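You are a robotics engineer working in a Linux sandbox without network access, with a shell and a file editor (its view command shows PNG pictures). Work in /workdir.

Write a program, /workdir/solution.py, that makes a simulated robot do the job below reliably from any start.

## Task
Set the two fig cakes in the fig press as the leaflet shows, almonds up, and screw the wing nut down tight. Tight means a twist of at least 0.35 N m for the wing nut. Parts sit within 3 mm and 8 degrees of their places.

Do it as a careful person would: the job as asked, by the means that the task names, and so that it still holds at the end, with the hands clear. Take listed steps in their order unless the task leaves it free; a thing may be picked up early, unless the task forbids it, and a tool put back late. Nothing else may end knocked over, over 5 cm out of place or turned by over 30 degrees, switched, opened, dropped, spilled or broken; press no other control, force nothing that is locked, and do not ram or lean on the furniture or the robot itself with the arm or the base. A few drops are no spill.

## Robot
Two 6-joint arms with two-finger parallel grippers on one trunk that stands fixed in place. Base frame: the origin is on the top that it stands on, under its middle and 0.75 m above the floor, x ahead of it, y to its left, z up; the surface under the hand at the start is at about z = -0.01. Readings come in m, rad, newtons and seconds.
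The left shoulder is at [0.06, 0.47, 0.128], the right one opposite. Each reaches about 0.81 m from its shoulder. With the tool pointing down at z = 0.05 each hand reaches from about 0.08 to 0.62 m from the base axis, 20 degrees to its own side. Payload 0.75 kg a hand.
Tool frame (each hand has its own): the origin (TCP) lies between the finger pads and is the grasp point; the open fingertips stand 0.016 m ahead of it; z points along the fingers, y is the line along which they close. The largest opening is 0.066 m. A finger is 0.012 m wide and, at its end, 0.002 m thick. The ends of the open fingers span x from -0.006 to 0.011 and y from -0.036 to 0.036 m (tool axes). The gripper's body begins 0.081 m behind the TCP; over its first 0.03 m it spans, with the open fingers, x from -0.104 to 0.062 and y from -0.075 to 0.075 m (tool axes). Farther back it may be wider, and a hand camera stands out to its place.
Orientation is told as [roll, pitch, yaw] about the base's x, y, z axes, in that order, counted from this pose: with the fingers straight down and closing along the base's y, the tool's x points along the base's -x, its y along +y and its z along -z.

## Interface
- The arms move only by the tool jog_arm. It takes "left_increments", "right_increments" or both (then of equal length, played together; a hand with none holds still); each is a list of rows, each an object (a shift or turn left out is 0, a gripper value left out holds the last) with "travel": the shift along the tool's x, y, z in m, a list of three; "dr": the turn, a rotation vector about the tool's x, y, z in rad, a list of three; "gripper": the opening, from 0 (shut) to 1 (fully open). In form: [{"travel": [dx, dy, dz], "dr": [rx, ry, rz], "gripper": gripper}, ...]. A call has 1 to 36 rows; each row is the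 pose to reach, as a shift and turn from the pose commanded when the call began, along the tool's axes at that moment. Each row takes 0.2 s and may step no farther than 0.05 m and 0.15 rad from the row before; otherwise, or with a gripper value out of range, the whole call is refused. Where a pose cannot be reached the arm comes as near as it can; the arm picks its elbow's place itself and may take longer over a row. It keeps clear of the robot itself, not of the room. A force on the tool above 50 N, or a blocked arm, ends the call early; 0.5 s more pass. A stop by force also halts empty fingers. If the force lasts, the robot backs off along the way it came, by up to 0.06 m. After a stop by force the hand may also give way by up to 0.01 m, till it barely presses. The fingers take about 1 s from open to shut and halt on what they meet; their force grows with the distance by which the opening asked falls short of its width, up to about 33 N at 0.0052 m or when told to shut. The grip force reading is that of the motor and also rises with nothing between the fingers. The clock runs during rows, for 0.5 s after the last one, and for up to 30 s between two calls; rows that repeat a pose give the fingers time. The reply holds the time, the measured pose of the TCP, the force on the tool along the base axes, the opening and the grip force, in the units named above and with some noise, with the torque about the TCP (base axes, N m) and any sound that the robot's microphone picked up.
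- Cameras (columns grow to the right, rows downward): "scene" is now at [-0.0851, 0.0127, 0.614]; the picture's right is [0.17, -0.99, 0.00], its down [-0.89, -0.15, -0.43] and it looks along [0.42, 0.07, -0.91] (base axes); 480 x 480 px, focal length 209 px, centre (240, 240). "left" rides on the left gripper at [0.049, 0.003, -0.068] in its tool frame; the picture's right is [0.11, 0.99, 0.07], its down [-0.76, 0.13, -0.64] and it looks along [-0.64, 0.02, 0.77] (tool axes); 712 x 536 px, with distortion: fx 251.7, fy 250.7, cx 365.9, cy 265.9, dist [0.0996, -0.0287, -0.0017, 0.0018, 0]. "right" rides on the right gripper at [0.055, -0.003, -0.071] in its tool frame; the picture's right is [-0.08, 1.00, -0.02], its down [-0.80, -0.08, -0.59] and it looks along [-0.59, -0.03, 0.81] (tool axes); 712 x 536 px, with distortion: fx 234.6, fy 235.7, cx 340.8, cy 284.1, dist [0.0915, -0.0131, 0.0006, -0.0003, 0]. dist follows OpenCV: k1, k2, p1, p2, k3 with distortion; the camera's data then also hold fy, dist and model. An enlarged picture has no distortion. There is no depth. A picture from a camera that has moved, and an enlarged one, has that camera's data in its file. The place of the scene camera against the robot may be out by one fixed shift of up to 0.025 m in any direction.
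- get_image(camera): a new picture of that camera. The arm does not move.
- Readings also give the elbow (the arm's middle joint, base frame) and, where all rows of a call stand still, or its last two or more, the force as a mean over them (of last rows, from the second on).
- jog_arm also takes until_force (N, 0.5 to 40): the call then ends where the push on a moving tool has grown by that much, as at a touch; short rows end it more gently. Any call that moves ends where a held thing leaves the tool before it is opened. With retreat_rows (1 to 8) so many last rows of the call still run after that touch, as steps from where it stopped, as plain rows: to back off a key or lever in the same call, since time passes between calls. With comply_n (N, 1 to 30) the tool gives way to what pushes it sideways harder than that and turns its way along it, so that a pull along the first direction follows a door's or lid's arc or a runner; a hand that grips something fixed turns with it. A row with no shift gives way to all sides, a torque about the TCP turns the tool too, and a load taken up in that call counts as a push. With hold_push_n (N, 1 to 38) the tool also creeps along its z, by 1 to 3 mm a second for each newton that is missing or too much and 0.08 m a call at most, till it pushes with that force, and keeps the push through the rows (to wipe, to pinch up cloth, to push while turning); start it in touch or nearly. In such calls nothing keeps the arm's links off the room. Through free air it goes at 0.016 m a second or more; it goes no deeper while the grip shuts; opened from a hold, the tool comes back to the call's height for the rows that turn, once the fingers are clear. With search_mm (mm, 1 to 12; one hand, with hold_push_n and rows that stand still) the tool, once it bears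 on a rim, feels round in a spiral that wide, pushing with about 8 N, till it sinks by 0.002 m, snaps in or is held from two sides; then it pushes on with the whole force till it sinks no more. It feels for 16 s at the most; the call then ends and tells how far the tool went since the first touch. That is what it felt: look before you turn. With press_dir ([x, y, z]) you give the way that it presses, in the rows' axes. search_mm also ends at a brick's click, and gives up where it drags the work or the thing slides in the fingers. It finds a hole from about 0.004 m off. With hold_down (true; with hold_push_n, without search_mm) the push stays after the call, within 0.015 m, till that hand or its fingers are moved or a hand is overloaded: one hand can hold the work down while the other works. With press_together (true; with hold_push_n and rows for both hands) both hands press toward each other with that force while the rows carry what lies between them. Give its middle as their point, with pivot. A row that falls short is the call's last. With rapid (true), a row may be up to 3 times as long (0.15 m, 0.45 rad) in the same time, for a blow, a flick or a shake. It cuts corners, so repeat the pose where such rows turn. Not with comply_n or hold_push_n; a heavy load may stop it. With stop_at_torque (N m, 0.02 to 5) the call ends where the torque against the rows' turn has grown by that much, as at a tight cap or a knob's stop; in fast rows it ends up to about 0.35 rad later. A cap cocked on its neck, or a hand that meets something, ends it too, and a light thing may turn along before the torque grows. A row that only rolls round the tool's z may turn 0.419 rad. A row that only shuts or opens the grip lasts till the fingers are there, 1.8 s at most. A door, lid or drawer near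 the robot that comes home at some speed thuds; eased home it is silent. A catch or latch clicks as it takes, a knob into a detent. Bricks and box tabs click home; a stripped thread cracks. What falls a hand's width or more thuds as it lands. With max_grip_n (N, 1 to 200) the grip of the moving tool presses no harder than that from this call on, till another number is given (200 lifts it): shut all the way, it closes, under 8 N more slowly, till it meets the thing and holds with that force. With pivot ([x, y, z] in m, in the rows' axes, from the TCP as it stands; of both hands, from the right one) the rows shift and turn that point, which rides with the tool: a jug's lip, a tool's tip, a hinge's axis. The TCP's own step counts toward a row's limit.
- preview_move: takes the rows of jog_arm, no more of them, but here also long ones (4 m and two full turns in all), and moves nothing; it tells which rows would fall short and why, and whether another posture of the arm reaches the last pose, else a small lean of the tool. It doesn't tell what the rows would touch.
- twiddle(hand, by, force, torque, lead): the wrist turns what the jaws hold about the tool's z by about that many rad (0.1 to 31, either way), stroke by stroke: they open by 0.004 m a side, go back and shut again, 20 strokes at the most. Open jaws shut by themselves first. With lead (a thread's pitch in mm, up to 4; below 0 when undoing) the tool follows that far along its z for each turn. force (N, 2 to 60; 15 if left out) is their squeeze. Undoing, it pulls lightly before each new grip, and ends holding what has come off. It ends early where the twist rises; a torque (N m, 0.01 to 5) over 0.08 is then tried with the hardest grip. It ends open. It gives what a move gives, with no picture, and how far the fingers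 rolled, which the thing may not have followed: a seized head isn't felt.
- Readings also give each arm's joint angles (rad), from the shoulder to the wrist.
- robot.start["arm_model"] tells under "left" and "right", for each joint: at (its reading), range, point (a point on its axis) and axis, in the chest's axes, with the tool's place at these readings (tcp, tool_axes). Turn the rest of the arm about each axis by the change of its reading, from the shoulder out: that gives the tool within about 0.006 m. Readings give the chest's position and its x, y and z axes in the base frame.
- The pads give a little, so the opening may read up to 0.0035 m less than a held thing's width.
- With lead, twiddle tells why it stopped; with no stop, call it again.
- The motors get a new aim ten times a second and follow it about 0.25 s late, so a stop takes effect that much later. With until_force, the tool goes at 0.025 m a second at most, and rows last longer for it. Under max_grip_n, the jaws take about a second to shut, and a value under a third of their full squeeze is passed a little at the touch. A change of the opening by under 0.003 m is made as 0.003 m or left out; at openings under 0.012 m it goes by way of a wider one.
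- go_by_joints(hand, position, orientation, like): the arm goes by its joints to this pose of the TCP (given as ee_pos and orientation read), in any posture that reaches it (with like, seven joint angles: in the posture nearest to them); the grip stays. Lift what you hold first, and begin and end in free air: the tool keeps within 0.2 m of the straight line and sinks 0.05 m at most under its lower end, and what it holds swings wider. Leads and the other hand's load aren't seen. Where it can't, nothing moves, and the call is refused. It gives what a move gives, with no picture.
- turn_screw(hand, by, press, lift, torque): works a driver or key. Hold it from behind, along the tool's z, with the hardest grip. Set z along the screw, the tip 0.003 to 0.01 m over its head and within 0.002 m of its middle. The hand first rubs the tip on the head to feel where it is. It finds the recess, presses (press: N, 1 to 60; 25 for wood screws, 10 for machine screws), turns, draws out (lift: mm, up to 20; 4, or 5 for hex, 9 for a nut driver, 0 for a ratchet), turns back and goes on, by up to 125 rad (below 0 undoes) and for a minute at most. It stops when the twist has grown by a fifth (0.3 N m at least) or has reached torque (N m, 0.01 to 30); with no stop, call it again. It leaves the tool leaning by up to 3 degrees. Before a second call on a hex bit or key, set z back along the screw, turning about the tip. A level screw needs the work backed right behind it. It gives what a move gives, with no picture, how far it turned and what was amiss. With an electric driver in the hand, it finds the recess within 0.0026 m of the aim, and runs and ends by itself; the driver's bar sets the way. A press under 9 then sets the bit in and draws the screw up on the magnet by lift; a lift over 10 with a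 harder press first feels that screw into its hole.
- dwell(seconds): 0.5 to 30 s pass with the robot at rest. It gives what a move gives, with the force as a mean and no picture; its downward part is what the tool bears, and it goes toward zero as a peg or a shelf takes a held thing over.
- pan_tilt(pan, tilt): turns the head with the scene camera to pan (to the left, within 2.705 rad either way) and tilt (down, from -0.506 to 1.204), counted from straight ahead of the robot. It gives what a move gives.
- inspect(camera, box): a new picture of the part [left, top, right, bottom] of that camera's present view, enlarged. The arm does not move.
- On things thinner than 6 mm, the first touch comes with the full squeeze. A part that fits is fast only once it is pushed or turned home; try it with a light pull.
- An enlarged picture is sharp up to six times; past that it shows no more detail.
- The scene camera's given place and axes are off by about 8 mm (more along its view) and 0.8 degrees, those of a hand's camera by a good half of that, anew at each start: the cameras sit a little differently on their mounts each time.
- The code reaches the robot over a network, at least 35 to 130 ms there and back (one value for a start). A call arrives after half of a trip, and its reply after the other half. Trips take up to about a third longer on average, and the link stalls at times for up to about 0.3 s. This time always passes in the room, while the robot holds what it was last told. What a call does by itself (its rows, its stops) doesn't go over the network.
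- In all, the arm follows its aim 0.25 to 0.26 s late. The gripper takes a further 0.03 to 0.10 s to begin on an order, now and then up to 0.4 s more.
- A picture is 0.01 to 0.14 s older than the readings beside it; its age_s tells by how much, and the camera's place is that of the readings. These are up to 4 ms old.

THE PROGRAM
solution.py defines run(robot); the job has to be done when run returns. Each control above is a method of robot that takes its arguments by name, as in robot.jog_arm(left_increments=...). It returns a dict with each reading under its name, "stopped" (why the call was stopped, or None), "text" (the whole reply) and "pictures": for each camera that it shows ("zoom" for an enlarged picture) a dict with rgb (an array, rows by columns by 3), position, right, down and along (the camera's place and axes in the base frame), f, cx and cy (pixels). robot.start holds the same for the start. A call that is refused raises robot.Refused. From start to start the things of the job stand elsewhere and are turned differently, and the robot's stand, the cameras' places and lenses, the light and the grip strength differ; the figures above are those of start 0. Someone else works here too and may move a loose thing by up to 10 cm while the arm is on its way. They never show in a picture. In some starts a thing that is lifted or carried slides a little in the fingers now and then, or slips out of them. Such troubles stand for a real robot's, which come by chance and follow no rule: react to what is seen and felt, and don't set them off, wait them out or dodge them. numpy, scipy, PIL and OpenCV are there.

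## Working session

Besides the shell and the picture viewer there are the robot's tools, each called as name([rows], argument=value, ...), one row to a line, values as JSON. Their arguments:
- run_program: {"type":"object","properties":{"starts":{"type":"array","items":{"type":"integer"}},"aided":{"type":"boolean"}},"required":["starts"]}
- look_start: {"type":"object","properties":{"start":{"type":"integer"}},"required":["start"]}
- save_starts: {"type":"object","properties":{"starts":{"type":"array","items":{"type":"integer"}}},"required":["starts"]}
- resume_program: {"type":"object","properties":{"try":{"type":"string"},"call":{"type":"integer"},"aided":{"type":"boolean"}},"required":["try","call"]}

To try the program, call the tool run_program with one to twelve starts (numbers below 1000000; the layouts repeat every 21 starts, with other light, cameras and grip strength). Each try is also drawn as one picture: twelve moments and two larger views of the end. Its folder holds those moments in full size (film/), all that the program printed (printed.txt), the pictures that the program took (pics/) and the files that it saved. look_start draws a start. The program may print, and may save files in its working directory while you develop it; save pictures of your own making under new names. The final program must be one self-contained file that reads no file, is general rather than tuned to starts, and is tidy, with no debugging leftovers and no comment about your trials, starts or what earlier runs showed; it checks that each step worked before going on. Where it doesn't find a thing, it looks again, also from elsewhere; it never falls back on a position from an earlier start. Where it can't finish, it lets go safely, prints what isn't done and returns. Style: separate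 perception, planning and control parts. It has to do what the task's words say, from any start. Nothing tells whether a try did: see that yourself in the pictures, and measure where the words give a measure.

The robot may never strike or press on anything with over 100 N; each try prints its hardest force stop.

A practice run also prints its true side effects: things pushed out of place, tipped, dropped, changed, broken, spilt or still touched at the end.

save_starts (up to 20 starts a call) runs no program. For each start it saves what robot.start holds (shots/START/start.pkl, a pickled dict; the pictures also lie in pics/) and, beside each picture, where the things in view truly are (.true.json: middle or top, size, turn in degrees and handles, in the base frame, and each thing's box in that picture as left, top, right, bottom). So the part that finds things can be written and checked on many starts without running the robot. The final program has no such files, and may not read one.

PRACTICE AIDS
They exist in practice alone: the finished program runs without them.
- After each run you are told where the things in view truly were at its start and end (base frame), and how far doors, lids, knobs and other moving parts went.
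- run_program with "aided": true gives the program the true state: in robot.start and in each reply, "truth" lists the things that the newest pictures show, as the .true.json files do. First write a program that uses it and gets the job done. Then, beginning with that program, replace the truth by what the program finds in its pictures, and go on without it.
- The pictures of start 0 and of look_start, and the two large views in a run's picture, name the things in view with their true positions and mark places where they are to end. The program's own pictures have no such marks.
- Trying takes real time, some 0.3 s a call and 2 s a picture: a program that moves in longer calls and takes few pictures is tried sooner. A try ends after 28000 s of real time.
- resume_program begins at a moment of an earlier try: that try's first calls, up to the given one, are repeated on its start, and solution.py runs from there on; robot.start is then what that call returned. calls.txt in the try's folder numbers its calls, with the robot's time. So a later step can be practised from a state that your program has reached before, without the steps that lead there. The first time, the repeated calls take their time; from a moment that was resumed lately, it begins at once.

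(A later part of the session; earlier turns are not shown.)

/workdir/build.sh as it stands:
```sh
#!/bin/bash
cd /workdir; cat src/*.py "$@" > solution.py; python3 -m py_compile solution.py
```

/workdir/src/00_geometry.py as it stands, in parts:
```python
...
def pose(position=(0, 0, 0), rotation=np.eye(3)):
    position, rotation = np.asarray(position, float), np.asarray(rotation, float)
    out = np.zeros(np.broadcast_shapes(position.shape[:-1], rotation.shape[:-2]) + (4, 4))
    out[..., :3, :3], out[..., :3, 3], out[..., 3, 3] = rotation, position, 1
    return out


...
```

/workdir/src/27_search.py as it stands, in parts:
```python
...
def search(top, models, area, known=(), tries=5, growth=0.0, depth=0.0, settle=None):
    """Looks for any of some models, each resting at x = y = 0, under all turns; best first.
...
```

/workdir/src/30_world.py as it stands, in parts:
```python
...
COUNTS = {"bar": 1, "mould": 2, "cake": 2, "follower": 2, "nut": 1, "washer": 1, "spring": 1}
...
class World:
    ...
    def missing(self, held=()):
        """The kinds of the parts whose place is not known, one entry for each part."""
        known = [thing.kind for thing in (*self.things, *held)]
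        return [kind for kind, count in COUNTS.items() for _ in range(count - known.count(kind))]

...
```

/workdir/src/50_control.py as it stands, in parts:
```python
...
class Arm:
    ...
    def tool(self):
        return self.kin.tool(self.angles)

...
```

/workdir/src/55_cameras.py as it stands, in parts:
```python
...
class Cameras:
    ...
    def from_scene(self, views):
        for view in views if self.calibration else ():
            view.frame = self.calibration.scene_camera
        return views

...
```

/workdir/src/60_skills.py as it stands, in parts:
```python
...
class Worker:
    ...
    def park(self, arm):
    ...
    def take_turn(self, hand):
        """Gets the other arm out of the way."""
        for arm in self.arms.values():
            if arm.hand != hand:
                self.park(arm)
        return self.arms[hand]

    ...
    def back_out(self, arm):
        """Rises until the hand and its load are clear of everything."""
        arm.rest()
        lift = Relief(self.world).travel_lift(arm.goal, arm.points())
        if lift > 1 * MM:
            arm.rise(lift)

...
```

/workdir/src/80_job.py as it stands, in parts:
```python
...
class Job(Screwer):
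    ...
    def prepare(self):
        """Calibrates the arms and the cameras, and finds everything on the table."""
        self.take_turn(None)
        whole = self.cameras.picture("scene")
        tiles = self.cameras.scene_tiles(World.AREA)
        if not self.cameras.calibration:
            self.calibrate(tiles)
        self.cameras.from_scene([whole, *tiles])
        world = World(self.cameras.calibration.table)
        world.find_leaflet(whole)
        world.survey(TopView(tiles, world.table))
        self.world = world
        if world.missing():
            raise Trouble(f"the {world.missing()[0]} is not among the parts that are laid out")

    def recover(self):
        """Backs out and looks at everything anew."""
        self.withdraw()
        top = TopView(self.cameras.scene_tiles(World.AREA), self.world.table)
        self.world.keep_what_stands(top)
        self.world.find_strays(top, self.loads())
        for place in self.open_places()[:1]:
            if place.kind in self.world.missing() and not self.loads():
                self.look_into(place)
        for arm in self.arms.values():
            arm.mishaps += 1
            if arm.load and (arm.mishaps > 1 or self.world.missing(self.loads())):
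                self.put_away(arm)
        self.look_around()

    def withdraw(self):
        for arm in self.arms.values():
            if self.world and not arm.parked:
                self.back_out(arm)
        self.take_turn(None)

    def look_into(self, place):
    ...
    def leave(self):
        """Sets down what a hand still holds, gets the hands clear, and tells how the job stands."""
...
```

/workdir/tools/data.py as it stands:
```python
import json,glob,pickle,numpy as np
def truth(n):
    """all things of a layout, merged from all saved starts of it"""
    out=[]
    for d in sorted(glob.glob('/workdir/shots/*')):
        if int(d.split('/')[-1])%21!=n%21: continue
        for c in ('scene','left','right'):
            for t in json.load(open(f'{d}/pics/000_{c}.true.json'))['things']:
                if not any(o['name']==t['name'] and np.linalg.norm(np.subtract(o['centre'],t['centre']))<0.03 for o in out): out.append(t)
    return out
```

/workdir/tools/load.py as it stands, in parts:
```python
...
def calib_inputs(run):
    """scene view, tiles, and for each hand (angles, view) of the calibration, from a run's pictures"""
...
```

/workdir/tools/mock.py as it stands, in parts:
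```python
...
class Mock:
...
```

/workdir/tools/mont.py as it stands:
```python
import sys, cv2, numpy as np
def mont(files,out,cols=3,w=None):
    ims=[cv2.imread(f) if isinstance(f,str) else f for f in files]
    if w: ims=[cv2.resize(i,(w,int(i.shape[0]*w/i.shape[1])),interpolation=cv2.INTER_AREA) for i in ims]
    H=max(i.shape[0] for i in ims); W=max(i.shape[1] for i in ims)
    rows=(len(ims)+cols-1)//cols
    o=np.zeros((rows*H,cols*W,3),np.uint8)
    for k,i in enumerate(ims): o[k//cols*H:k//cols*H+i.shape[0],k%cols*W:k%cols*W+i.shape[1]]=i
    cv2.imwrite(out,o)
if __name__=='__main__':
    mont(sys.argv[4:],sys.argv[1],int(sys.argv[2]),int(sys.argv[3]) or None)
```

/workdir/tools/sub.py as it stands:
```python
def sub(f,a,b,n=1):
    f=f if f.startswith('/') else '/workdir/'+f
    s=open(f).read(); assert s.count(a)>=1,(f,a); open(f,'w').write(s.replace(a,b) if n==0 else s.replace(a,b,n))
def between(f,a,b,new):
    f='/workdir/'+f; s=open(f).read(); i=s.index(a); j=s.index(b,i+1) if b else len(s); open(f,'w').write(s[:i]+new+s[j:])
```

run_program(starts=[3,6,7,11])

```text
start 3: the program ran to its end; ended at 8 s after 4 calls; force stops 0; side effects: none; picture: runs/025_start3/film.png
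truly, at the start (base frame, m): press base middle [0.169, 0.049, 0.082], turned -101.0 degrees; steel mould middle [0.066, 0.306, 0.021], turned -128.0 degrees; fig cake middle [0.007, -0.153, 0.021], turned -87.0 degrees; wooden follower middle [0.244, -0.142, 0.02], turned -138.0 degrees; steel mould middle [0.185, 0.249, 0.021], turned -118.0 degrees; fig cake middle [0.04, -0.25, 0.021], turned -148.0 degrees; wooden follower middle [0.169, -0.311, 0.02], turned -32.0 degrees; press bar middle [0.322, -0.2, 0.006], turned -105.0 degrees; press spring middle [0.322, 0.325, 0.02], turned -128.0 degrees; brass washer middle [0.332, 0.247, 0.02], turned 101.0 degrees; wing nut middle [0.342, 0.155, 0.018], turned 6.0 degrees; leaflet middle [0.567, 0.291, 0.124], turned -111.0 degrees; peg board middle [0.332, 0.247, 0.009], turned -88.0 degrees; fig board middle [0.029, -0.194, 0.002], turned -74.0 degrees; stoneware crock middle [0.401, -0.458, 0.072], turned -150.0 degrees
truly, at the end (base frame, m): press base middle [0.169, 0.049, 0.082], turned -101.0 degrees; steel mould middle [0.066, 0.306, 0.021], turned -128.0 degrees; fig cake middle [0.007, -0.153, 0.021], turned -87.0 degrees; wooden follower middle [0.244, -0.142, 0.02], turned -138.0 degrees; steel mould middle [0.185, 0.249, 0.021], turned -118.0 degrees; fig cake middle [0.04, -0.25, 0.021], turned -148.0 degrees; wooden follower middle [0.169, -0.311, 0.02], turned -32.0 degrees; press bar middle [0.322, -0.2, 0.006], turned -105.0 degrees; press spring middle [0.322, 0.325, 0.02], turned -128.0 degrees; brass washer middle [0.332, 0.247, 0.02], turned 101.0 degrees; wing nut middle [0.342, 0.155, 0.018], turned 6.0 degrees; stoneware crock middle [0.401, -0.458, 0.072], turned -150.0 degrees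; peg board middle [0.332, 0.247, 0.009], turned -88.0 degrees; leaflet middle [0.567, 0.291, 0.124], turned -111.0 degrees
           ~~~~~~~~~^^^^^^
KeyError: None
   4  end t=5 cpu=0

start 6: the program ran to its end; ended at 7 s after 4 calls; force stops 0; side effects: none; picture: runs/025_start6/film.png
truly, at the start (base frame, m): press base middle [0.262, 0.089, 0.077], turned -89.0 degrees; steel mould middle [0.081, 0.314, 0.017], turned -93.0 degrees; fig cake middle [0.29, 0.467, 0.018], turned 3.0 degrees; wooden follower middle [0.234, -0.147, 0.016], turned -134.0 degrees; steel mould middle [0.172, 0.328, 0.017], turned -115.0 degrees; fig cake middle [0.271, 0.381, 0.018], turned -73.0 degrees; wooden follower middle [0.359, -0.105, 0.016], turned 18.0 degrees; press bar middle [0.486, -0.032, 0.002], turned -98.0 degrees; press spring middle [0.101, -0.101, 0.016], turned -35.0 degrees; brass washer middle [0.093, -0.159, 0.015], turned -76.0 degrees; wing nut middle [0.073, -0.236, 0.014], turned -117.0 degrees; peg board middle [0.093, -0.159, 0.005], turned -85.0 degrees; fig board middle [0.277, 0.418, -0.002], turned -86.0 degrees; leaflet middle [0.536, 0.462, 0.13], turned -95.0 degrees
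truly, at the end (base frame, m): press base middle [0.262, 0.089, 0.077], turned -89.0 degrees; steel mould middle [0.081, 0.314, 0.017], turned -93.0 degrees; fig cake middle [0.29, 0.467, 0.018], turned 3.0 degrees; wooden follower middle [0.234, -0.147, 0.016], turned -134.0 degrees; steel mould middle [0.172, 0.328, 0.017], turned -115.0 degrees; fig cake middle [0.271, 0.381, 0.018], turned -73.0 degrees; wooden follower middle [0.359, -0.105, 0.016], turned 18.0 degrees; press bar middle [0.486, -0.032, 0.002], turned -98.0 degrees; press spring middle [0.101, -0.101, 0.016], turned -35.0 degrees; brass washer middle [0.093, -0.159, 0.015], turned -76.0 degrees; wing nut middle [0.073, -0.236, 0.014], turned -117.0 degrees; fig board middle [0.277, 0.418, -0.002], turned -86.0 degrees; leaflet middle [0.536, 0.462, 0.13], turned -95.0 degrees
           ~~~~~~~~~^^^^^^
KeyError: None
   4  end t=4 cpu=0

start 7: the program ran to its end; ended at 8 s after 4 calls; force stops 0; side effects: none; picture: runs/025_start7/film.png
truly, at the start (base frame, m): press base middle [0.18, 0.083, 0.084], turned -98.0 degrees; steel mould middle [0.039, 0.314, 0.021], turned -62.0 degrees; fig cake middle [0.214, -0.206, 0.02], turned 111.0 degrees; wooden follower middle [0.31, -0.083, 0.02], turned -85.0 degrees; steel mould middle [0.252, 0.319, 0.021], turned -66.0 degrees; fig cake middle [0.198, -0.13, 0.02], turned 126.0 degrees; wooden follower middle [0.394, -0.215, 0.02], turned -6.0 degrees; press bar middle [0.387, -0.045, 0.006], turned -104.0 degrees; press spring middle [0.356, 0.216, 0.02], turned 104.0 degrees; brass washer middle [0.354, 0.255, 0.02], turned 104.0 degrees; wing nut middle [0.345, 0.33, 0.018], turned -53.0 degrees; peg board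 middle [0.354, 0.255, 0.009], turned 92.0 degrees; fig board middle [0.199, -0.173, 0.001], turned 91.0 degrees; leaflet middle [0.584, 0.355, 0.12], turned -92.0 degrees; stoneware crock middle [0.585, -0.284, 0.068], turned -77.0 degrees
truly, at the end (base frame, m): press base middle [0.18, 0.083, 0.084], turned -98.0 degrees; steel mould middle [0.039, 0.314, 0.021], turned -62.0 degrees; fig cake middle [0.214, -0.206, 0.02], turned 111.0 degrees; wooden follower middle [0.31, -0.083, 0.02], turned -85.0 degrees; steel mould middle [0.252, 0.319, 0.021], turned -66.0 degrees; fig cake middle [0.198, -0.13, 0.02], turned 126.0 degrees; wooden follower middle [0.394, -0.215, 0.02], turned -6.0 degrees; press bar middle [0.387, -0.045, 0.006], turned -104.0 degrees; press spring middle [0.356, 0.216, 0.02], turned 104.0 degrees; brass washer middle [0.354, 0.255, 0.02], turned 104.0 degrees; wing nut middle [0.345, 0.33, 0.018], turned -53.0 degrees; peg board middle [0.354, 0.255, 0.009], turned 92.0 degrees; leaflet middle [0.584, 0.355, 0.12], turned -92.0 degrees; fig board middle [0.199, -0.173, 0.001], turned 91.0 degrees
           ~~~~~~~~~^^^^^^
KeyError: None
   4  end t=5 cpu=0

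start 11: the program ran to its end; ended at 8 s after 4 calls; force stops 0; side effects: none; picture: runs/025_start11/film.png
truly, at the start (base frame, m): press base middle [0.162, -0.001, 0.075], turned -96.0 degrees; steel mould middle [0.167, 0.341, 0.019], turned -139.0 degrees; fig cake middle [0.03, -0.211, 0.019], turned 78.0 degrees; wooden follower middle [0.265, -0.183, 0.018], turned -126.0 degrees; steel mould middle [0.145, 0.247, 0.019], turned -100.0 degrees; fig cake middle [-0.031, -0.304, 0.019], turned 35.0 degrees; wooden follower middle [0.193, -0.273, 0.018], turned -13.0 degrees; press bar middle [0.379, -0.14, 0.005], turned -123.0 degrees; press spring middle [0.262, 0.301, 0.018], turned -16.0 degrees; brass washer middle [0.294, 0.251, 0.018], turned 99.0 degrees; wing nut middle [0.316, 0.199, 0.016], turned 106.0 degrees; peg board middle [0.294, 0.251, 0.008], turned -81.0 degrees; leaflet middle [0.497, 0.266, 0.129], turned -107.0 degrees
truly, at the end (base frame, m): press base middle [0.162, -0.001, 0.075], turned -96.0 degrees; steel mould middle [0.167, 0.341, 0.019], turned -139.0 degrees; fig cake middle [0.03, -0.211, 0.019], turned 78.0 degrees; wooden follower middle [0.265, -0.183, 0.018], turned -126.0 degrees; steel mould middle [0.145, 0.247, 0.019], turned -100.0 degrees; fig cake middle [-0.031, -0.304, 0.019], turned 35.0 degrees; wooden follower middle [0.193, -0.273, 0.018], turned -13.0 degrees; press bar middle [0.379, -0.14, 0.005], turned -123.0 degrees; press spring middle [0.262, 0.301, 0.018], turned -16.0 degrees; brass washer middle [0.294, 0.251, 0.018], turned 99.0 degrees; wing nut middle [0.316, 0.199, 0.016], turned 106.0 degrees; stoneware crock middle [0.367, -0.54, 0.072], turned -126.0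 degrees; peg board middle [0.294, 0.251, 0.008], turned -81.0 degrees; leaflet middle [0.497, 0.266, 0.129], turned -107.0 degrees
           ~~~~~~~~~^^^^^^
KeyError: None
   4  end t=5 cpu=0
```

```bash
cd /workdir && cat > /tmp/e.py <<'EOF'
exec(open('/workdir/tools/sub.py').read())
sub('src/80_job.py','''        self.take_turn(None)
        whole =''','''        self.withdraw()
        whole =''')
sub('src/80_job.py','''                self.back_out(arm)
        self.take_turn(None)
''','''                self.back_out(arm)
            self.park(arm)
''')
EOF
python3 /tmp/e.py
cat > tools/lint.py <<'EOF'
"""undefined globals, unknown attributes, unused definitions, long lines"""
import ast,builtins,symtable,glob,re
src=''.join(open(f).read() for f in sorted(glob.glob('/workdir/src/*.py'))); top=symtable.symtable(src,'s','exec')
G={s.get_name() for s in top.get_symbols() if s.is_assigned() or s.is_imported()}|set(dir(builtins))
def walk(t):
    for s in t.get_symbols():
        if s.is_global() and s.is_referenced() and s.get_name() not in G: print('undefined',s.get_name(),'in',t.get_name())
        if t.get_type()=='function' and s.is_local() and not s.is_referenced() and s.get_name() not in ('_','self','.0') and not any(s.get_name() in c.get_identifiers() for c in t.get_children()): print('unused local',s.get_name(),'in',t.get_name())
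    for c in t.get_children(): walk(c)
walk(top); tree=ast.parse(src)
defs={n.name for n in ast.walk(tree) if isinstance(n,(ast.FunctionDef,ast.ClassDef))}|{n.attr for n in ast.walk(tree) if isinstance(n,ast.Attribute) and isinstance(n.ctx,ast.Store)}|{n.id for n in ast.walk(tree) if isinstance(n,ast.Name) and isinstance(n.ctx,ast.Store)}
for n in ast.walk(tree):
    if isinstance(n,ast.Attribute) and isinstance(n.value,ast.Name) and n.value.id in('self','arm','world','thing','job') and n.attr not in defs: print('unknown attr',n.attr,n.lineno)
for d in defs:
    if len(re.findall(r'\b%s\b'%d,src))<2 and d not in('run','__init__'): print('unused',d)
print('lines',src.count('\n'),'long',[i+1 for i,l in enumerate(src.split('\n')) if len(l)>120])
EOF
python3 tools/lint.py
cat > /tmp/t.py <<'EOF'
import sys; sys.argv=['x']; exec(open('/workdir/tools/mock.py').read())
# prepare / recover / leave on the pictures of an earlier run
kin, whole, tiles, shots = calib_inputs('015_start5')
r=Mock(5); job=r.job=Job(r); it=iter(shots)
def picture(c):
    job.cameras.lenses[c]=r.start['pictures'][c]
    if c=='scene': return whole
    h,q,v=next(it); job.arms[h].angles=q; return v
job.cameras.picture=picture; job.cameras.scene_tiles=lambda a: job.cameras.from_scene(tiles)
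job.prepare(); print([(t.kind,round(t.quality,2)) for t in job.world.things], job.world.missing())
t0=time.time(); w=job.world; w.loose=[t for t in w.loose if t.kind!='follower']; job.recover(); print(job.world.missing(), time.time()-t0)
def enlarged(c,box):
    v=copy.copy([s[2] for s in shots if s[0]==c][0]); a=job.arms[c]; v.told=a.told.tool(a.angles)@job.cameras.calibration.told_mounts[c]; return v
job.cameras._enlarged=enlarged; COUNTS['mould']=3
t0=time.time(); job.recover(); print(job.world.missing(), [(t.kind,round(t.quality,2)) for t in job.world.loose], time.time()-t0); job.leave()
EOF
OMP_NUM_THREADS=1 python3 /tmp/t.py
```

```text
unused local eye in edges
unused local outline in extruded
unused local axis in extruded
unused local local in distance
unused local swell in hides
unused local spacing in outline
unused local outline in mirrored
unused local slope in leaflet_frame
unused local first in finger_pieces
unused local second in finger_pieces
unused local cut in finger_pieces
unused local side in cut
unused local z in cut
unused local light in slopes
unused local light in edges
unused local way in edges
unused local strength in edges
unused local spots in find_edges
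unused local disc in spread_edges
unused local gain in likely_places
unused local points in views_of
unused local depth in search
unused local doubt in search
unused local foot in robot_fixtures
unused local kind in _of_unknown_size
unused local carries in survey
unused local known in missing
unused local cells in lifts
unused local share in lifts
unused local thing in grasps_of
unused local cost in rate
unused local seat in _table
unused local outline in _free_places
unused local hand in place_near
unused local tool in place_near
unused local grasp in place_near
unused local hands in next_move
unused local marks in follow
unused local ground in scene_tiles
unused local size in hand_tiles
unused local thing in neighbours
unused turn_onto
lines 2201 long []
[('robot', 0.0), ('robot', 0.0), ('robot', 0.0), ('leaflet', np.float64(0.53)), ('fig board', np.float64(0.54)), ('peg board', np.float64(0.57)), ('bar', np.float64(0.89)), ('mould', np.float64(0.56)), ('mould', np.float64(0.48)), ('cake', np.float64(0.7)), ('cake', np.float64(0.7)), ('follower', np.float64(0.55)), ('follower', np.float64(0.5)), ('nut', np.float64(0.63)), ('washer', np.float64(0.75)), ('spring', np.float64(0.68)), ('base', np.float64(0.59))] []
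[] 29.6003680229187
[] [('bar', np.float64(0.89)), ('mould', np.float64(0.56)), ('mould', np.float64(0.48)), ('cake', np.float64(0.7)), ('cake', np.float64(0.7)), ('nut', np.float64(0.63)), ('washer', np.float64(0.75)), ('spring', np.float64(0.68)), ('follower', np.float64(0.55)), ('follower', np.float64(0.5)), ('mould', np.float64(0.55))] 5.892492294311523
Not done: a mould is not in the press.
Not done: a mould is not in the press.
Not done: a cake is not in the press.
Not done: a cake is not in the press.
Not done: a follower is not in the press.
Not done: a follower is not in the press.
Not done: a bar is not in the press.
Not done: a spring is not in the press.
Not done: a washer is not in the press.
Not done: a nut is not in the press.
Not done: the nut is not tight.
```

```bash
cd /workdir && sed -i "/unused local/d" tools/lint.py && python3 - <<'EOF'
exec(open('/workdir/tools/sub.py').read())
between('src/00_geometry.py','def turn_onto','def pose(','')
EOF
./build.sh exp/debug.py && python3 tools/lint.py
```

```text
lines 2195 long []
```

run_program(starts=[3,6,7,11])

```text
start 3: the program ran to its end; ended at 728 s after 719 calls; force stops 0; side effects: none; picture: runs/026_start3/film.png
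truly, at the start (base frame, m): press base middle [0.169, 0.049, 0.082], turned -101.0 degrees; steel mould middle [0.066, 0.306, 0.021], turned -128.0 degrees; fig cake middle [0.007, -0.153, 0.021], turned -87.0 degrees; wooden follower middle [0.244, -0.142, 0.02], turned -138.0 degrees; steel mould middle [0.185, 0.249, 0.021], turned -118.0 degrees; fig cake middle [0.04, -0.25, 0.021], turned -148.0 degrees; wooden follower middle [0.169, -0.311, 0.02], turned -32.0 degrees; press bar middle [0.322, -0.2, 0.006], turned -105.0 degrees; press spring middle [0.322, 0.325, 0.02], turned -128.0 degrees; brass washer middle [0.332, 0.247, 0.02], turned 101.0 degrees; wing nut middle [0.342, 0.155, 0.018], turned 6.0 degrees; leaflet middle [0.567, 0.291, 0.124], turned -111.0 degrees; peg board middle [0.332, 0.247, 0.009], turned -88.0 degrees; fig board middle [0.029, -0.194, 0.002], turned -74.0 degrees; stoneware crock middle [0.401, -0.458, 0.072], turned -150.0 degrees
truly, at the end (base frame, m): press base middle [0.169, 0.049, 0.082], turned -101.0 degrees; steel mould middle [0.182, 0.119, 0.05], turned -6.0 degrees; fig cake middle [0.182, 0.119, 0.046], turned -49.0 degrees; wooden follower middle [0.182, 0.119, 0.084], turned -100.0 degrees; steel mould middle [0.156, -0.022, 0.05], turned 157.0 degrees; fig cake middle [0.156, -0.021, 0.046], turned -32.0 degrees; wooden follower middle [0.156, -0.022, 0.084], turned -101.0 degrees; press bar middle [0.169, 0.049, 0.104], turned -100.0 degrees; press spring middle [0.322, 0.325, 0.02], turned -128.0 degrees; brass washer middle [0.332, 0.247, 0.02], turned 101.0 degrees; wing nut middle [0.342, 0.155, 0.018], turned 6.0 degrees; stoneware crock middle [0.401, -0.458, 0.072], turned -150.0 degrees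; peg board middle [0.332, 0.247, 0.009], turned -88.0 degrees; leaflet middle [0.567, 0.291, 0.124], turned -111.0 degrees
Not done: a nut is not in the press.
Not done: the nut is not tight.
 719  end t=688 cpu=77

start 6: the program ran to its end; ended at 1307 s after 1098 calls; force stops 0; side effects: none; picture: runs/026_start6/film.png
truly, at the start (base frame, m): press base middle [0.262, 0.089, 0.077], turned -89.0 degrees; steel mould middle [0.081, 0.314, 0.017], turned -93.0 degrees; fig cake middle [0.29, 0.467, 0.018], turned 3.0 degrees; wooden follower middle [0.234, -0.147, 0.016], turned -134.0 degrees; steel mould middle [0.172, 0.328, 0.017], turned -115.0 degrees; fig cake middle [0.271, 0.381, 0.018], turned -73.0 degrees; wooden follower middle [0.359, -0.105, 0.016], turned 18.0 degrees; press bar middle [0.486, -0.032, 0.002], turned -98.0 degrees; press spring middle [0.101, -0.101, 0.016], turned -35.0 degrees; brass washer middle [0.093, -0.159, 0.015], turned -76.0 degrees; wing nut middle [0.073, -0.236, 0.014], turned -117.0 degrees; peg board middle [0.093, -0.159, 0.005], turned -85.0 degrees; fig board middle [0.277, 0.418, -0.002], turned -86.0 degrees; leaflet middle [0.536, 0.462, 0.13], turned -95.0 degrees
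truly, at the end (base frame, m): press base middle [0.264, 0.087, 0.077], turned -89.0 degrees; steel mould middle [0.265, 0.016, 0.045], turned -144.0 degrees; wooden follower middle [0.264, 0.016, 0.078], turned -90.0 degrees; steel mould middle [0.264, 0.157, 0.045], turned -24.0 degrees; wooden follower middle [0.264, 0.157, 0.078], turned 90.0 degrees; press bar middle [0.263, 0.087, 0.098], turned -90.0 degrees; press spring middle [0.264, 0.087, 0.122], turned 5.0 degrees; brass washer middle [0.264, 0.087, 0.139], turned -47.0 degrees; wing nut middle [0.264, 0.087, 0.155], turned 177.0 degrees; fig board middle [0.277, 0.418, -0.002], turned -86.0 degrees; leaflet middle [0.536, 0.462, 0.13], turned -95.0 degrees
1094  finish -> nut at [ -2.4  -2.4 147.4]
Done: the press is assembled and its nut is tight.
1098  end t=1349 cpu=90

start 7: the program ran to its end; ended at 1229 s after 1010 calls; force stops 0; side effects: none; picture: runs/026_start7/film.png
truly, at the start (base frame, m): press base middle [0.18, 0.083, 0.084], turned -98.0 degrees; steel mould middle [0.039, 0.314, 0.021], turned -62.0 degrees; fig cake middle [0.214, -0.206, 0.02], turned 111.0 degrees; wooden follower middle [0.31, -0.083, 0.02], turned -85.0 degrees; steel mould middle [0.252, 0.319, 0.021], turned -66.0 degrees; fig cake middle [0.198, -0.13, 0.02], turned 126.0 degrees; wooden follower middle [0.394, -0.215, 0.02], turned -6.0 degrees; press bar middle [0.387, -0.045, 0.006], turned -104.0 degrees; press spring middle [0.356, 0.216, 0.02], turned 104.0 degrees; brass washer middle [0.354, 0.255, 0.02], turned 104.0 degrees; wing nut middle [0.345, 0.33, 0.018], turned -53.0 degrees; peg board middle [0.354, 0.255, 0.009], turned 92.0 degrees; fig board middle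 [0.199, -0.173, 0.001], turned 91.0 degrees; leaflet middle [0.584, 0.355, 0.12], turned -92.0 degrees; stoneware crock middle [0.585, -0.284, 0.068], turned -77.0 degrees
truly, at the end (base frame, m): press base middle [0.183, 0.078, 0.084], turned -99.0 degrees; steel mould middle [0.171, 0.006, 0.051], turned -116.0 degrees; fig cake middle [0.17, 0.006, 0.046], turned -13.0 degrees; wooden follower middle [0.195, 0.15, 0.085], turned -99.0 degrees; steel mould middle [0.195, 0.15, 0.051], turned -1.0 degrees; fig cake middle [0.195, 0.149, 0.046], turned 137.0 degrees; wooden follower middle [0.171, 0.006, 0.085], turned -99.0 degrees; press bar middle [0.183, 0.077, 0.105], turned -99.0 degrees; press spring middle [0.184, 0.077, 0.13], turned 123.0 degrees; brass washer middle [0.184, 0.078, 0.148], turned 73.0 degrees; wing nut middle [0.183, 0.077, 0.165], turned 103.0 degrees; peg board middle [0.354, 0.255, 0.009], turned 92.0 degrees; leaflet middle [0.584, 0.355, 0.12], turned -92.0 degrees; fig board middle [0.199, -0.173, 0.001], turned 91.0 degrees
1007  finish -> nut at [ -5.3  -3.6 148.9]
Done: the press is assembled and its nut is tight.
1010  end t=1297 cpu=85

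start 11: the program ran to its end; ended at 1502 s after 1284 calls; force stops 0; side effects: none; picture: runs/026_start11/film.png
truly, at the start (base frame, m): press base middle [0.162, -0.001, 0.075], turned -96.0 degrees; steel mould middle [0.167, 0.341, 0.019], turned -139.0 degrees; fig cake middle [0.03, -0.211, 0.019], turned 78.0 degrees; wooden follower middle [0.265, -0.183, 0.018], turned -126.0 degrees; steel mould middle [0.145, 0.247, 0.019], turned -100.0 degrees; fig cake middle [-0.031, -0.304, 0.019], turned 35.0 degrees; wooden follower middle [0.193, -0.273, 0.018], turned -13.0 degrees; press bar middle [0.379, -0.14, 0.005], turned -123.0 degrees; press spring middle [0.262, 0.301, 0.018], turned -16.0 degrees; brass washer middle [0.294, 0.251, 0.018], turned 99.0 degrees; wing nut middle [0.316, 0.199, 0.016], turned 106.0 degrees; peg board middle [0.294, 0.251, 0.008], turned -81.0 degrees; leaflet middle [0.497, 0.266, 0.129], turned -107.0 degrees
truly, at the end (base frame, m): press base middle [0.166, -0.005, 0.075], turned -113.0 degrees; steel mould middle [0.192, 0.055, 0.045], turned -59.0 degrees; fig cake middle [0.19, 0.055, 0.041], turned 18.0 degrees; wooden follower middle [0.192, 0.055, 0.076], turned 66.0 degrees; steel mould middle [0.14, -0.065, 0.045], turned -174.0 degrees; fig cake middle [0.139, -0.064, 0.041], turned -23.0 degrees; wooden follower middle [0.139, -0.065, 0.076], turned 66.0 degrees; press bar middle [0.166, -0.005, 0.094], turned -114.0 degrees; wing nut middle [0.166, -0.005, 0.147], turned -69.0 degrees; stoneware crock middle [0.367, -0.54, 0.072], turned -126.0 degrees; peg board middle [0.295, 0.251, 0.008], turned -81.0 degrees; leaflet middle [0.497, 0.266, 0.129], turned -107.0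 degrees
Setback: the nut is not where it was expected.
Not done: the nut is not tight.
1284  end t=1563 cpu=103
```

```bash
cd /workdir; for n in 3 6 7 11; do echo "== $n"; grep -h "TROUBLE\|!!\|finish ->\|Error\|end t=" runs/026_start$n/out.txt | cut -c1-170; done
```

```text
== 3
 626    TROUBLE there is no way to move the spring 
 644    TROUBLE there is no way to move the spring 
 659    TROUBLE there is no way to move the spring 
 674    TROUBLE there is no way to move the spring 
 689    TROUBLE there is no way to move the spring 
 704    TROUBLE there is no way to move the spring 
 719    TROUBLE there is no way to move the spring 
 719  end t=688 cpu=77
== 6
1012    !! jog_arm {'stopped': 'stopped in row 21 (left hand): the torque grew by the amount asked; the commanded pose is now the measured one'}
1094  finish -> nut at [ -2.4  -2.4 147.4]
1098  end t=1349 cpu=90
== 7
 940    !! jog_arm {'stopped': 'stopped in row 10 (left hand): the torque grew by the amount asked; the commanded pose is now the measured one'}
1007  finish -> nut at [ -5.3  -3.6 148.9]
1010  end t=1297 cpu=85
== 11
1028    !! jog_arm {'stopped': 'stopped in row 24 (right hand): the torque grew by the amount asked; the commanded pose is now the measured one'}
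1083   TROUBLE the nut is not where it was expected 156:1.0/0.8/1 156:1.2/-3.7/-1 156:0.2/-0.4/-3 155:0.8/-0.6/-4 155:0.8/-0.4/-3 155:0.8/-0.4/-3 155:0.2/0.4/-3 154:1.2/1
1128    !! jog_arm {'stopped': 'stopped in row 3 (left hand): the torque grew by the amount asked; the commanded pose is now the measured one'}
1151   TROUBLE the nut is not where it was expected 152:1.4/2.5/-7
1181   TROUBLE the nut is not where it was expected 
1206   TROUBLE the nut is not where it was expected 
1231   TROUBLE the nut is not where it was expected 
1256   TROUBLE the nut is not where it was expected 
1281   TROUBLE the nut is not where it was expected 
1284  end t=1563 cpu=103
```

```bash
cd /workdir && grep "prepare\|recover ->" runs/026_start3/out.txt | head -2 | cut -c1-900; awk '$1>=1026 && $1<=1182' runs/026_start11/out.txt | sed 's/  */ /g; s/twist -> //; s/miss //' | cut -c1-100 | grep -v "^[0-9]* fit#.*XX"
```

```text
  80  prepare -> scale 1.022 table -3.1 leaflet [567 287 127] t0 q0.48, fig board [  24 -194    2] t0 q0.61, peg board [330 205   1] t0 q0.39, bar [ 319 -201    5] t0 q0.77, mould [ 63 306  23] t0 q0.58, mould [182 248  24] t0 q0.58, cake [  35 -249   24] t0 q0.67, cake [   3 -152   24] t0 q0.65, follower [ 241 -143   19] t0 q0.54, follower [ 165 -312   19] t0 q0.49, nut [343 156  15] t0 q0.60, washer [331 247  18] t0 q0.68, spring [329 151  20] t0 q0.47, base [166  49  83] t0 q0.58
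 644  recover -> scale 1.022 table -3.1 leaflet [567 287 127] t0 q0.48, fig board [  24 -194    2] t0 q0.61, peg board [330 205   1] t0 q0.39, nut [343 156  15] t0 q0.60, washer [331 247  18] t0 q0.68, spring [340 154   5] t5 q0.47, base [166  49  83] t0 q0.58, mould [180 119  50] t0 q0.69, mould [154 -22  50] t1 q0.68, cake [180 120  48] t1 q0.57, cake [153 -20  48] t1 q0.59, follower [180 119  85] t1 q0.60, follower [153 -21  84] t1 q0.60, bar [166  49 104] t1 q0.85
1027 grip -> w=17.1 f=24.7
1028 !! jog_arm {'stopped': 'stopped in row 24 (right hand): the torque grew by the amount asked; th
1028 z 154.4 [0. 0. 0.] q6 57 Fz -3 Tz -0.14 w 17.1
1029 grip -> w=17.1 f=24.6
1031 fit#133 bar q=0.76 d=[-0.2 3.5 0. ] r=[ 0. -0. -1.7]
1031 press_yaw -> -1.7
1032 z 154.4 [-0.1 -0.3 -2. ] q6 57 Fz 2 Tz -0.08 w 17.1
1033 z 154.5 [-0.6 -2.3 -4.1] q6 57 Fz 6 Tz -0.05 w 16.9
1034 z 154.5 [-0.7 -2.3 -6.1] q6 56 Fz 7 Tz -0.08 w 16.9
1035 z 154.5 [-0.6 -2.2 -8. ] q6 56 Fz 9 Tz -0.07 w 17.1
1036 z 154.4 [ -0.6 -2.1 -10. ] q6 58 Fz 11 Tz 0.26 w 17.1
1037 z 154.4 [ -0.5 -2.1 -12. ] q6 62 Fz 10 Tz 0.20 w 17.3
1038 z 154.3 [ -0.4 -2.5 -13.9] q6 66 Fz 12 Tz 0.26 w 17.1
1039 z 154.2 [ -0.2 -2.4 -15.8] q6 70 Fz 15 Tz 0.28 w 17.3
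1040 z 154.0 [ 0. -2.2 -15.6] q6 74 Fz 7 Tz 0.30 w 17.3
1042 fit#134 bar q=0.71 d=[0.5 6.6 0. ] r=[ 0. -0. -1.8]
1042 press_yaw -> -1.8
1043 z 154.0 [ 0.7 -2.4 -17.6] q6 78 Fz 11 Tz 0.19 w 17.5
1044 z 154.1 [ 1.3 -2.9 -19.7] q6 83 Fz 14 Tz 0.22 w 17.7
1045 z 153.6 [ 1.8 -4. -21.2] q6 87 Fz 18 Tz 0.08 w 17.7
1047 fit#135 bar q=0.72 d=[0.8 7.7 0. ] r=[ 0. -0. -2.]
1047 press_yaw -> -2.0
1048 z 153.3 [ 2.4 -4.5 -20.9] q6 92 Fz 14 Tz 0.01 w 17.3
1049 z 153.1 [ 2.9 -4.9 -22.7] q6 96 Fz 18 Tz 0.04 w 17.3
1050 z 152.9 [ 3. -4.9 -22.5] q6 98 Fz 19 Tz 0.34 w 17.3
1051 z 152.9 [ 2.9 -5. -22.4] q6 102 Fz 15 Tz 0.36 w 17.3
1052 z 152.8 [ 2.9 -5.2 -22.3] q6 105 Fz 18 Tz 0.39 w 17.3
1053 z 152.7 [ 2.8 -5.4 -22.3] q6 109 Fz 16 Tz 0.43 w 17.3
1055 fit#136 bar q=0.71 d=[0.8 7.6 0. ] r=[ 0. -0. -2.]
1055 press_yaw -> -2.0
1056 z 152.7 [ 2.8 -5.6 -22.3] q6 112 Fz 15 Tz 0.47 w 17.3
1057 z 152.7 [ 2.6 -5.7 -22.3] q6 115 Fz 11 Tz 0.51 w 17.3
1058 z 152.7 [ 2.5 -5.8 -22.3] q6 117 Fz 15 Tz 0.52 w 17.3
1060 fit#137 bar q=0.59 d=[-0.6 -1.3 0. ] r=[ 0. -0. -1.9]
1060 press_yaw -> -1.9
1061 z 152.7 [ 2.4 -5.9 -22.3] q6 120 Fz 14 Tz 0.57 w 17.3
1062 z 152.6 [ 2.3 -6. -22.2] q6 122 Fz 14 Tz 0.62 w 17.5
1063 z 152.6 [ 2.2 -6. -22.2] q6 124 Fz 18 Tz 0.66 w 17.5
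1064 z 152.5 [ 1.9 -6.1 -22.1] q6 127 Fz 12 Tz 0.73 w 17.5
1066 fit#138 bar q=0.67 d=[0.2 0.7 0. ] r=[ 0. -0. -2.]
1066 press_yaw -> -2.0
1067 z 152.4 [ 1.7 -6. -22. ] q6 129 Fz 16 Tz 0.53 w 17.9
1068 z 152.3 [ 1.5 -5.4 -21.8] q6 132 Fz 17 Tz 0.52 w 18.1
1069 z 151.8 [ 0.9 -5.1 -21.3] q6 137 Fz 17 Tz 0.08 w 17.9
1071 fit#139 bar q=0.78 d=[-0.8 0.1 0. ] r=[ 0. -0. -2.4]
1071 press_yaw -> -2.4
1072 z 151.7 [ 0.7 -5.2 -21.3] q6 141 Fz 18 Tz 0.07 w 17.9
1073 z 151.7 [ 0.6 -5.1 -21.3] q6 145 Fz 18 Tz 0.10 w 17.9
1074 z 151.6 [ 0.5 -5.2 -21.2] q6 149 Fz 12 Tz 0.11 w 17.9
1075 z 151.4 [ 0.1 -5.4 -23. ] q6 153 Fz 18 Tz 0.09 w 17.9
1076 z 151.4 [ -0. -5.4 -23. ] q6 157 Fz 19 Tz 0.11 w 17.9
1077 z 151.4 [ -0.2 -5.4 -23. ] q6 161 Fz 16 Tz 0.11 w 17.9
1078 z 151.4 [ -0.2 -5.3 -23. ] q6 165 Fz 17 Tz 0.11 w 17.9
1078 relax Tz 0.11 Fz 17
1079 relax -> Tz -0.04 Fz -5 [-0.3 -1. -0.5]
1079 tighten -> False
1081 z 165.4 [ -0.1 -3.2 -14. ] q6 -16 Fz 2 Tz -0.01 w 65.5
1083 fit#140 nut q=0.24 d=[-0. 0. -0.] r=[ 0. -0. -0.1]
1083 fit#141 nut q=0.25 d=[-1.5 0.2 -0.4] r=[-0. -0. -3.6]
1083 TROUBLE the nut is not where it was expected 156:1.0/0.8/1 156:1.2/-3.7/-1 156:0.2/-0.4/-3 155:
1083 recover 
1088 rise -> | 154:1.9/10.9/-3 158:0.2/9.1/-4 164:0.4/4.5/-5 170:0.6/4.9/-5 F=[ 0.7 1. -4.9]
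1105 recover -> scale 0.934 table -4.0 leaflet [497 264 133] t0 q0.49, fig board [ -8 -235 1] t0 q0.
1105 finish 
1112 fit#142 nut q=0.54 d=[-0. 0.1 0.1] r=[ 0. -0. -0.1]
1112 fit#143 nut q=0.53 d=[0. 0.2 0.5] r=[ 0. 0. -0.5]
1126 approach -> | 194:3.2/0.3/3 188:1.9/0.5/4 184:0.9/0.4/4 181:1.0/0.5/3 177:1.3/4.0/3 173:1.0/-1.
1127 grip -> w=17.3 f=24.7
1128 !! jog_arm {'stopped': 'stopped in row 3 (left hand): the torque grew by the amount asked; the 
1128 z 153.3 [0. 0. 0.] q6 -19 Fz 2 Tz -0.06 w 17.3
1129 grip -> w=17.3 f=25.3
1131 fit#144 bar q=0.66 d=[-0.2 0.1 0. ] r=[ 0. -0. -2.5]
1131 press_yaw -> -2.5
1132 z 153.6 [-0.3 1.3 -2.3] q6 -19 Fz 3 Tz -0.03 w 17.3
1133 z 153.5 [-0.5 1.8 -4.2] q6 -19 Fz 1 Tz -0.08 w 17.3
1134 z 153.5 [-0.5 1.7 -6.2] q6 -19 Fz 4 Tz -0.08 w 17.3
1135 z 153.5 [-0.5 2. -8.2] q6 -19 Fz 9 Tz -0.07 w 17.3
1136 z 153.2 [-0.8 2.8 -9.9] q6 -17 Fz 11 Tz 0.18 w 17.3
1137 z 153.1 [ -0.8 2.1 -11.8] q6 -12 Fz 11 Tz 0.09 w 17.3
1138 z 153.1 [ -1.3 2.7 -13.8] q6 -7 Fz 14 Tz 0.01 w 16.7
1139 z 152.9 [ -1.5 2.6 -15.6] q6 -4 Fz 11 Tz 0.01 w 16.3
1140 z 152.5 [ -1.7 2.3 -17.2] q6 -1 Fz 14 Tz 0.16 w 16.1
1141 z 152.5 [ -2.8 3.7 -19.2] q6 2 Fz 17 Tz 0.42 w 16.3
1142 z 152.4 [ -2.5 3.7 -19.1] q6 5 Fz 11 Tz 0.55 w 16.5
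1143 z 152.3 [ -2.7 3.7 -21. ] q6 8 Fz 13 Tz 0.45 w 16.5
1144 z 152.2 [ -3.4 5.1 -22.9] q6 11 Fz 16 Tz 0.54 w 16.5
1146 fit#145 bar q=0.62 d=[ 3.5 -1.1 0. ] r=[ 0. -0. -11.]
1146 press_yaw -> -11.0
1146 relax Tz 0.53 Fz 16
1147 relax -> Tz 0.01 Fz -7 [-1.2 0.7 -2.5]
1147 tighten -> False
1149 z 161.7 [-3. 3.8 -9.6] q6 10 Fz 0 Tz -0.06 w 65.9
1151 fit#146 nut q=0.23 d=[0. 0. 0.] r=[0. 0. 0.]
1151 fit#147 nut q=0.24 d=[0. 0. 0.2] r=[-0. -0. -0.]
1151 TROUBLE the nut is not where it was expected 152:1.4/2.5/-7
1151 recover 
1157 rise -> | 155:4.8/6.9/-4 159:1.1/7.1/-5 165:0.6/4.9/-5 174:0.5/3.1/-5 183:1.8/3.4/-5 F=[ 0.8 -1
1174 recover -> scale 0.934 table -4.0 leaflet [497 264 133] t0 q0.49, fig board [ -8 -235 1] t0 q0.
1174 finish 
1181 fit#148 nut q=0.23 d=[0.1 0.2 0.1] r=[-0. -0. -0.]
1181 fit#149 nut q=0.21 d=[-0.6 2.3 -2.1] r=[-0. -0. -7.9]
1181 TROUBLE the nut is not where it was expected 
1181 recover 
```

View /workdir/runs/026_start11/film.png

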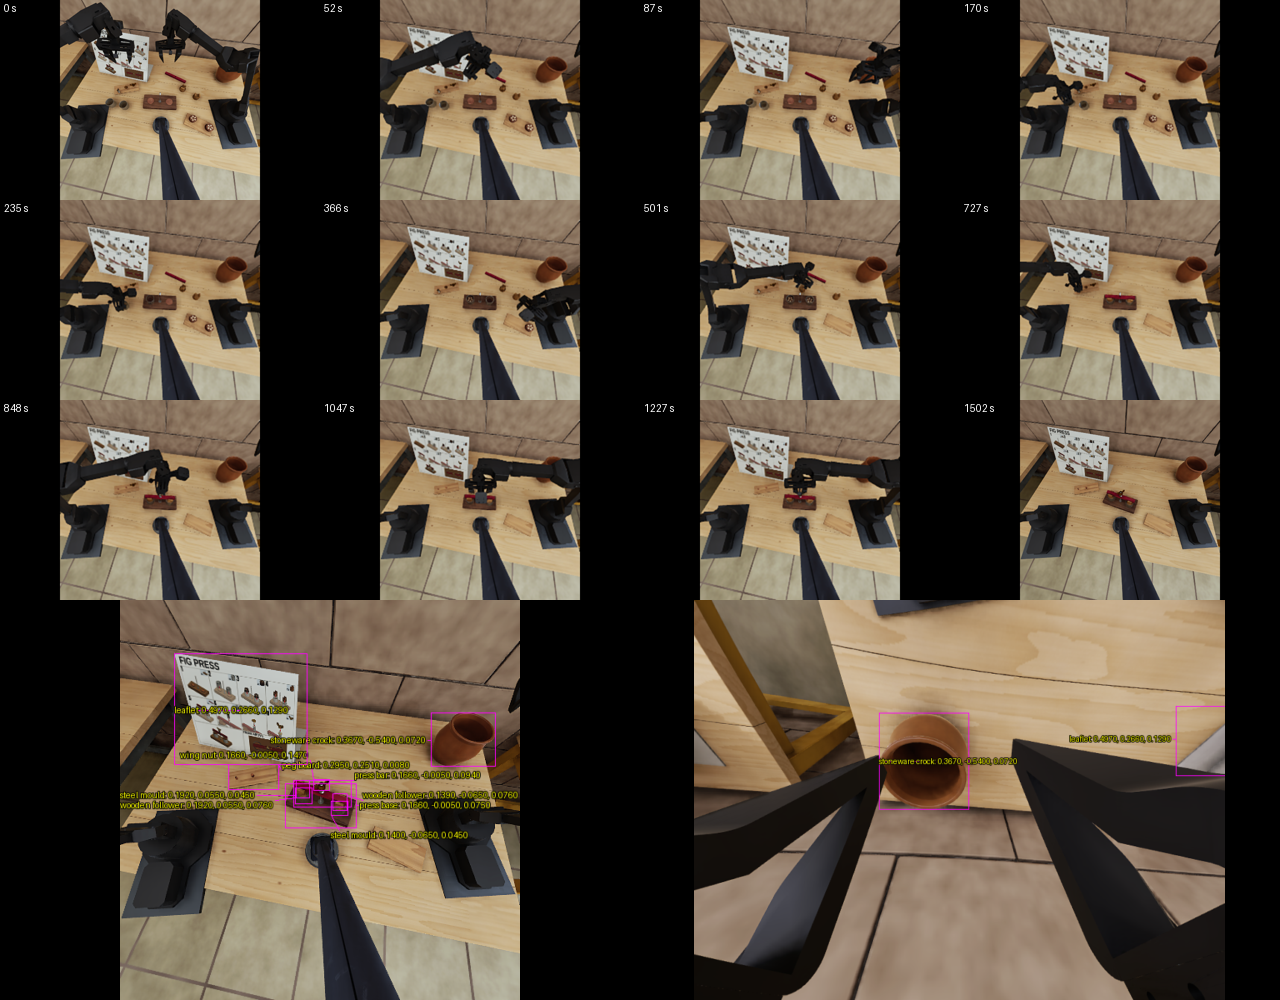

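```bash
cd /workdir && cat > tools/tight.py <<'EOF'
"""compact trace of the tightening"""
import sys,re
for run in sys.argv[1:]:
    on=False; out=[]
    for l in open('/workdir/runs/%s/out.txt'%run):
        l=re.sub(r'\[ +','[',re.sub(' +',' ',l.strip()))
        if 'torque grew' in l: on=True; out.append('\n STOP@'+l.split()[0])
        elif not on: continue
        m=re.search(r'twist -> z (\S+) miss \[(\S+) (\S+) ([^\] ]+) ?\] q6 (\S+) Fz (\S+) Tz (\S+)',l)
        if m: out.append('%s:%d/%s/%.0f'%(m[5],float(m[7])*100,m[6],(float(m[2])**2+float(m[3])**2)**.5))
        elif 'press_yaw' in l: out.append('<%s>'%l.split()[-1])
        elif re.search('relax|tighten|TROUBLE|rise|finish',l): out.append('{%s}'%l[:110])
    print(run,*out)
EOF
python3 tools/tight.py 026_start6 026_start7; grep -A6 "held thing left" runs/015_start*/out.txt | cut -c1-200 | head -12; python3 tools/mont.py pics/m1.jpg 2 700 runs/026_start11/f141.jpg runs/026_start11/f147.jpg runs/026_start11/f142.jpg runs/026_start11/f148.jpg
```

```text
026_start6 
 STOP@1012 39:-19/1/0 <-0.4> 38:-17/0/0 38:-11/8/0 38:-13/9/0 38:-9/11/0 38:-9/11/0 40:21/15/0 44:23/13/0 48:25/16/0 52:24/16/0 <-0.6> 55:27/17/0 59:32/17/0 63:32/12/0 <-0.5> 67:37/14/0 71:38/19/0 74:37/20/0 <-0.6> 78:47/16/0 81:46/18/1 84:50/19/1 <-0.9> 87:52/14/1 90:53/20/1 92:57/20/1 <-0.9> 95:52/19/2 98:50/20/2 101:45/20/3 <-0.8> 105:39/18/3 110:15/18/4 <-0.8> 114:23/16/5 117:48/15/5 119:60/16/5 121:63/16/5 123:64/15/5 <-0.9> 125:68/18/5 127:70/16/5 128:72/16/5 130:77/14/5 131:76/18/5 <-1.0> 133:77/16/5 134:79/19/5 135:84/19/5 135:84/18/5 140:35/18/5 <-0.9> 143:38/19/5 144:93/18/5 144:97/19/5 145:101/19/5 {1081 relax Tz 0.84 Fz 19} {1082 relax -> Tz -0.19 Fz -9 miss [-0.4 0.2 -0.2]} {1082 tighten -> True} {1088 rise -> | 169:1.5/-3.8/-4 169:0.3/-1.9/-4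 169:0.3/-1.4/-4 169:0.3/-1.4/-4 168:0.2/-0.2/-4 167:0.5/-1.6/-3} {1094 finish -> nut at [-2.4 -2.4 147.4]}
026_start7 
 STOP@940 -39:-11/3/0 <-0.3> -39:-7/4/0 -39:-3/7/1 -39:3/10/0 -39:0/11/0 -37:28/8/0 -33:32/14/1 -29:34/13/1 -25:38/18/1 <-0.4> -22:43/16/1 -19:42/14/1 -15:43/18/1 <-0.7> -12:39/17/0 -7:30/16/0 <-0.8> -2:14/17/1 2:20/18/1 4:33/17/1 8:45/16/2 <-1.2> 11:52/18/2 13:62/19/2 15:62/17/2 17:65/17/2 <-1.2> 19:69/14/2 21:72/18/2 22:73/18/3 24:77/17/3 25:81/18/3 26:84/17/3 <-1.1> 27:83/18/3 28:86/19/3 29:91/18/3 29:96/18/3 30:95/19/3 32:96/18/3 32:99/18/3 33:98/19/3 34:101/21/4 <-1.2> {994 relax Tz 0.86 Fz 21} {995 relax -> Tz 0.04 Fz -13 miss [0. -0.5 0. ]} {995 tighten -> True} {1001 rise -> | 179:0.5/-1.4/-0 179:0.5/-1.4/-3 179:0.2/-0.9/-4 178:0.7/0.2/-4 178:0.3/0.5/-4 178:0.5/-0.6/-4 1} {1007 finish -> nut at [-5.3 -3.6 148.9]}
runs/015_start8/out.txt: 448    !! jog_arm {'stopped': 'stopped in row 2 (right hand): the held thing left the tool; the commanded pose is now the measured one'}
runs/015_start8/out.txt-Setback: the follower slipped out of the right hand.
runs/015_start8/out.txt- 448  recover TROUBLE Trouble('the follower slipped out of the right hand') 39:0.4/-2.1 43:0.3/-0.9 49:0.8/-1.1
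runs/015_start8/out.txt- 472   survey -> scale 0.945 table -7.4 leaflet [520 388 130] t0 q0.45, fig board [ 151 -184   -3] t0 q0.55, peg board [323 348  -4] t0 q0.58, bar [ 392 -117   -1] t0 q0.86, nu
runs/015_start8/out.txt- 472  fill ======== follower -70  t=557 cpu=97
runs/015_start8/out.txt- 472   next_move -> right cost 0.2 lean 0 w 37.6 to [210.1   3.3  49.5]
runs/015_start8/out.txt- 479   fit#52 follower q=0.53 d=[-0.8  0.3 -0.2] r=[0. 0. 0.]
```

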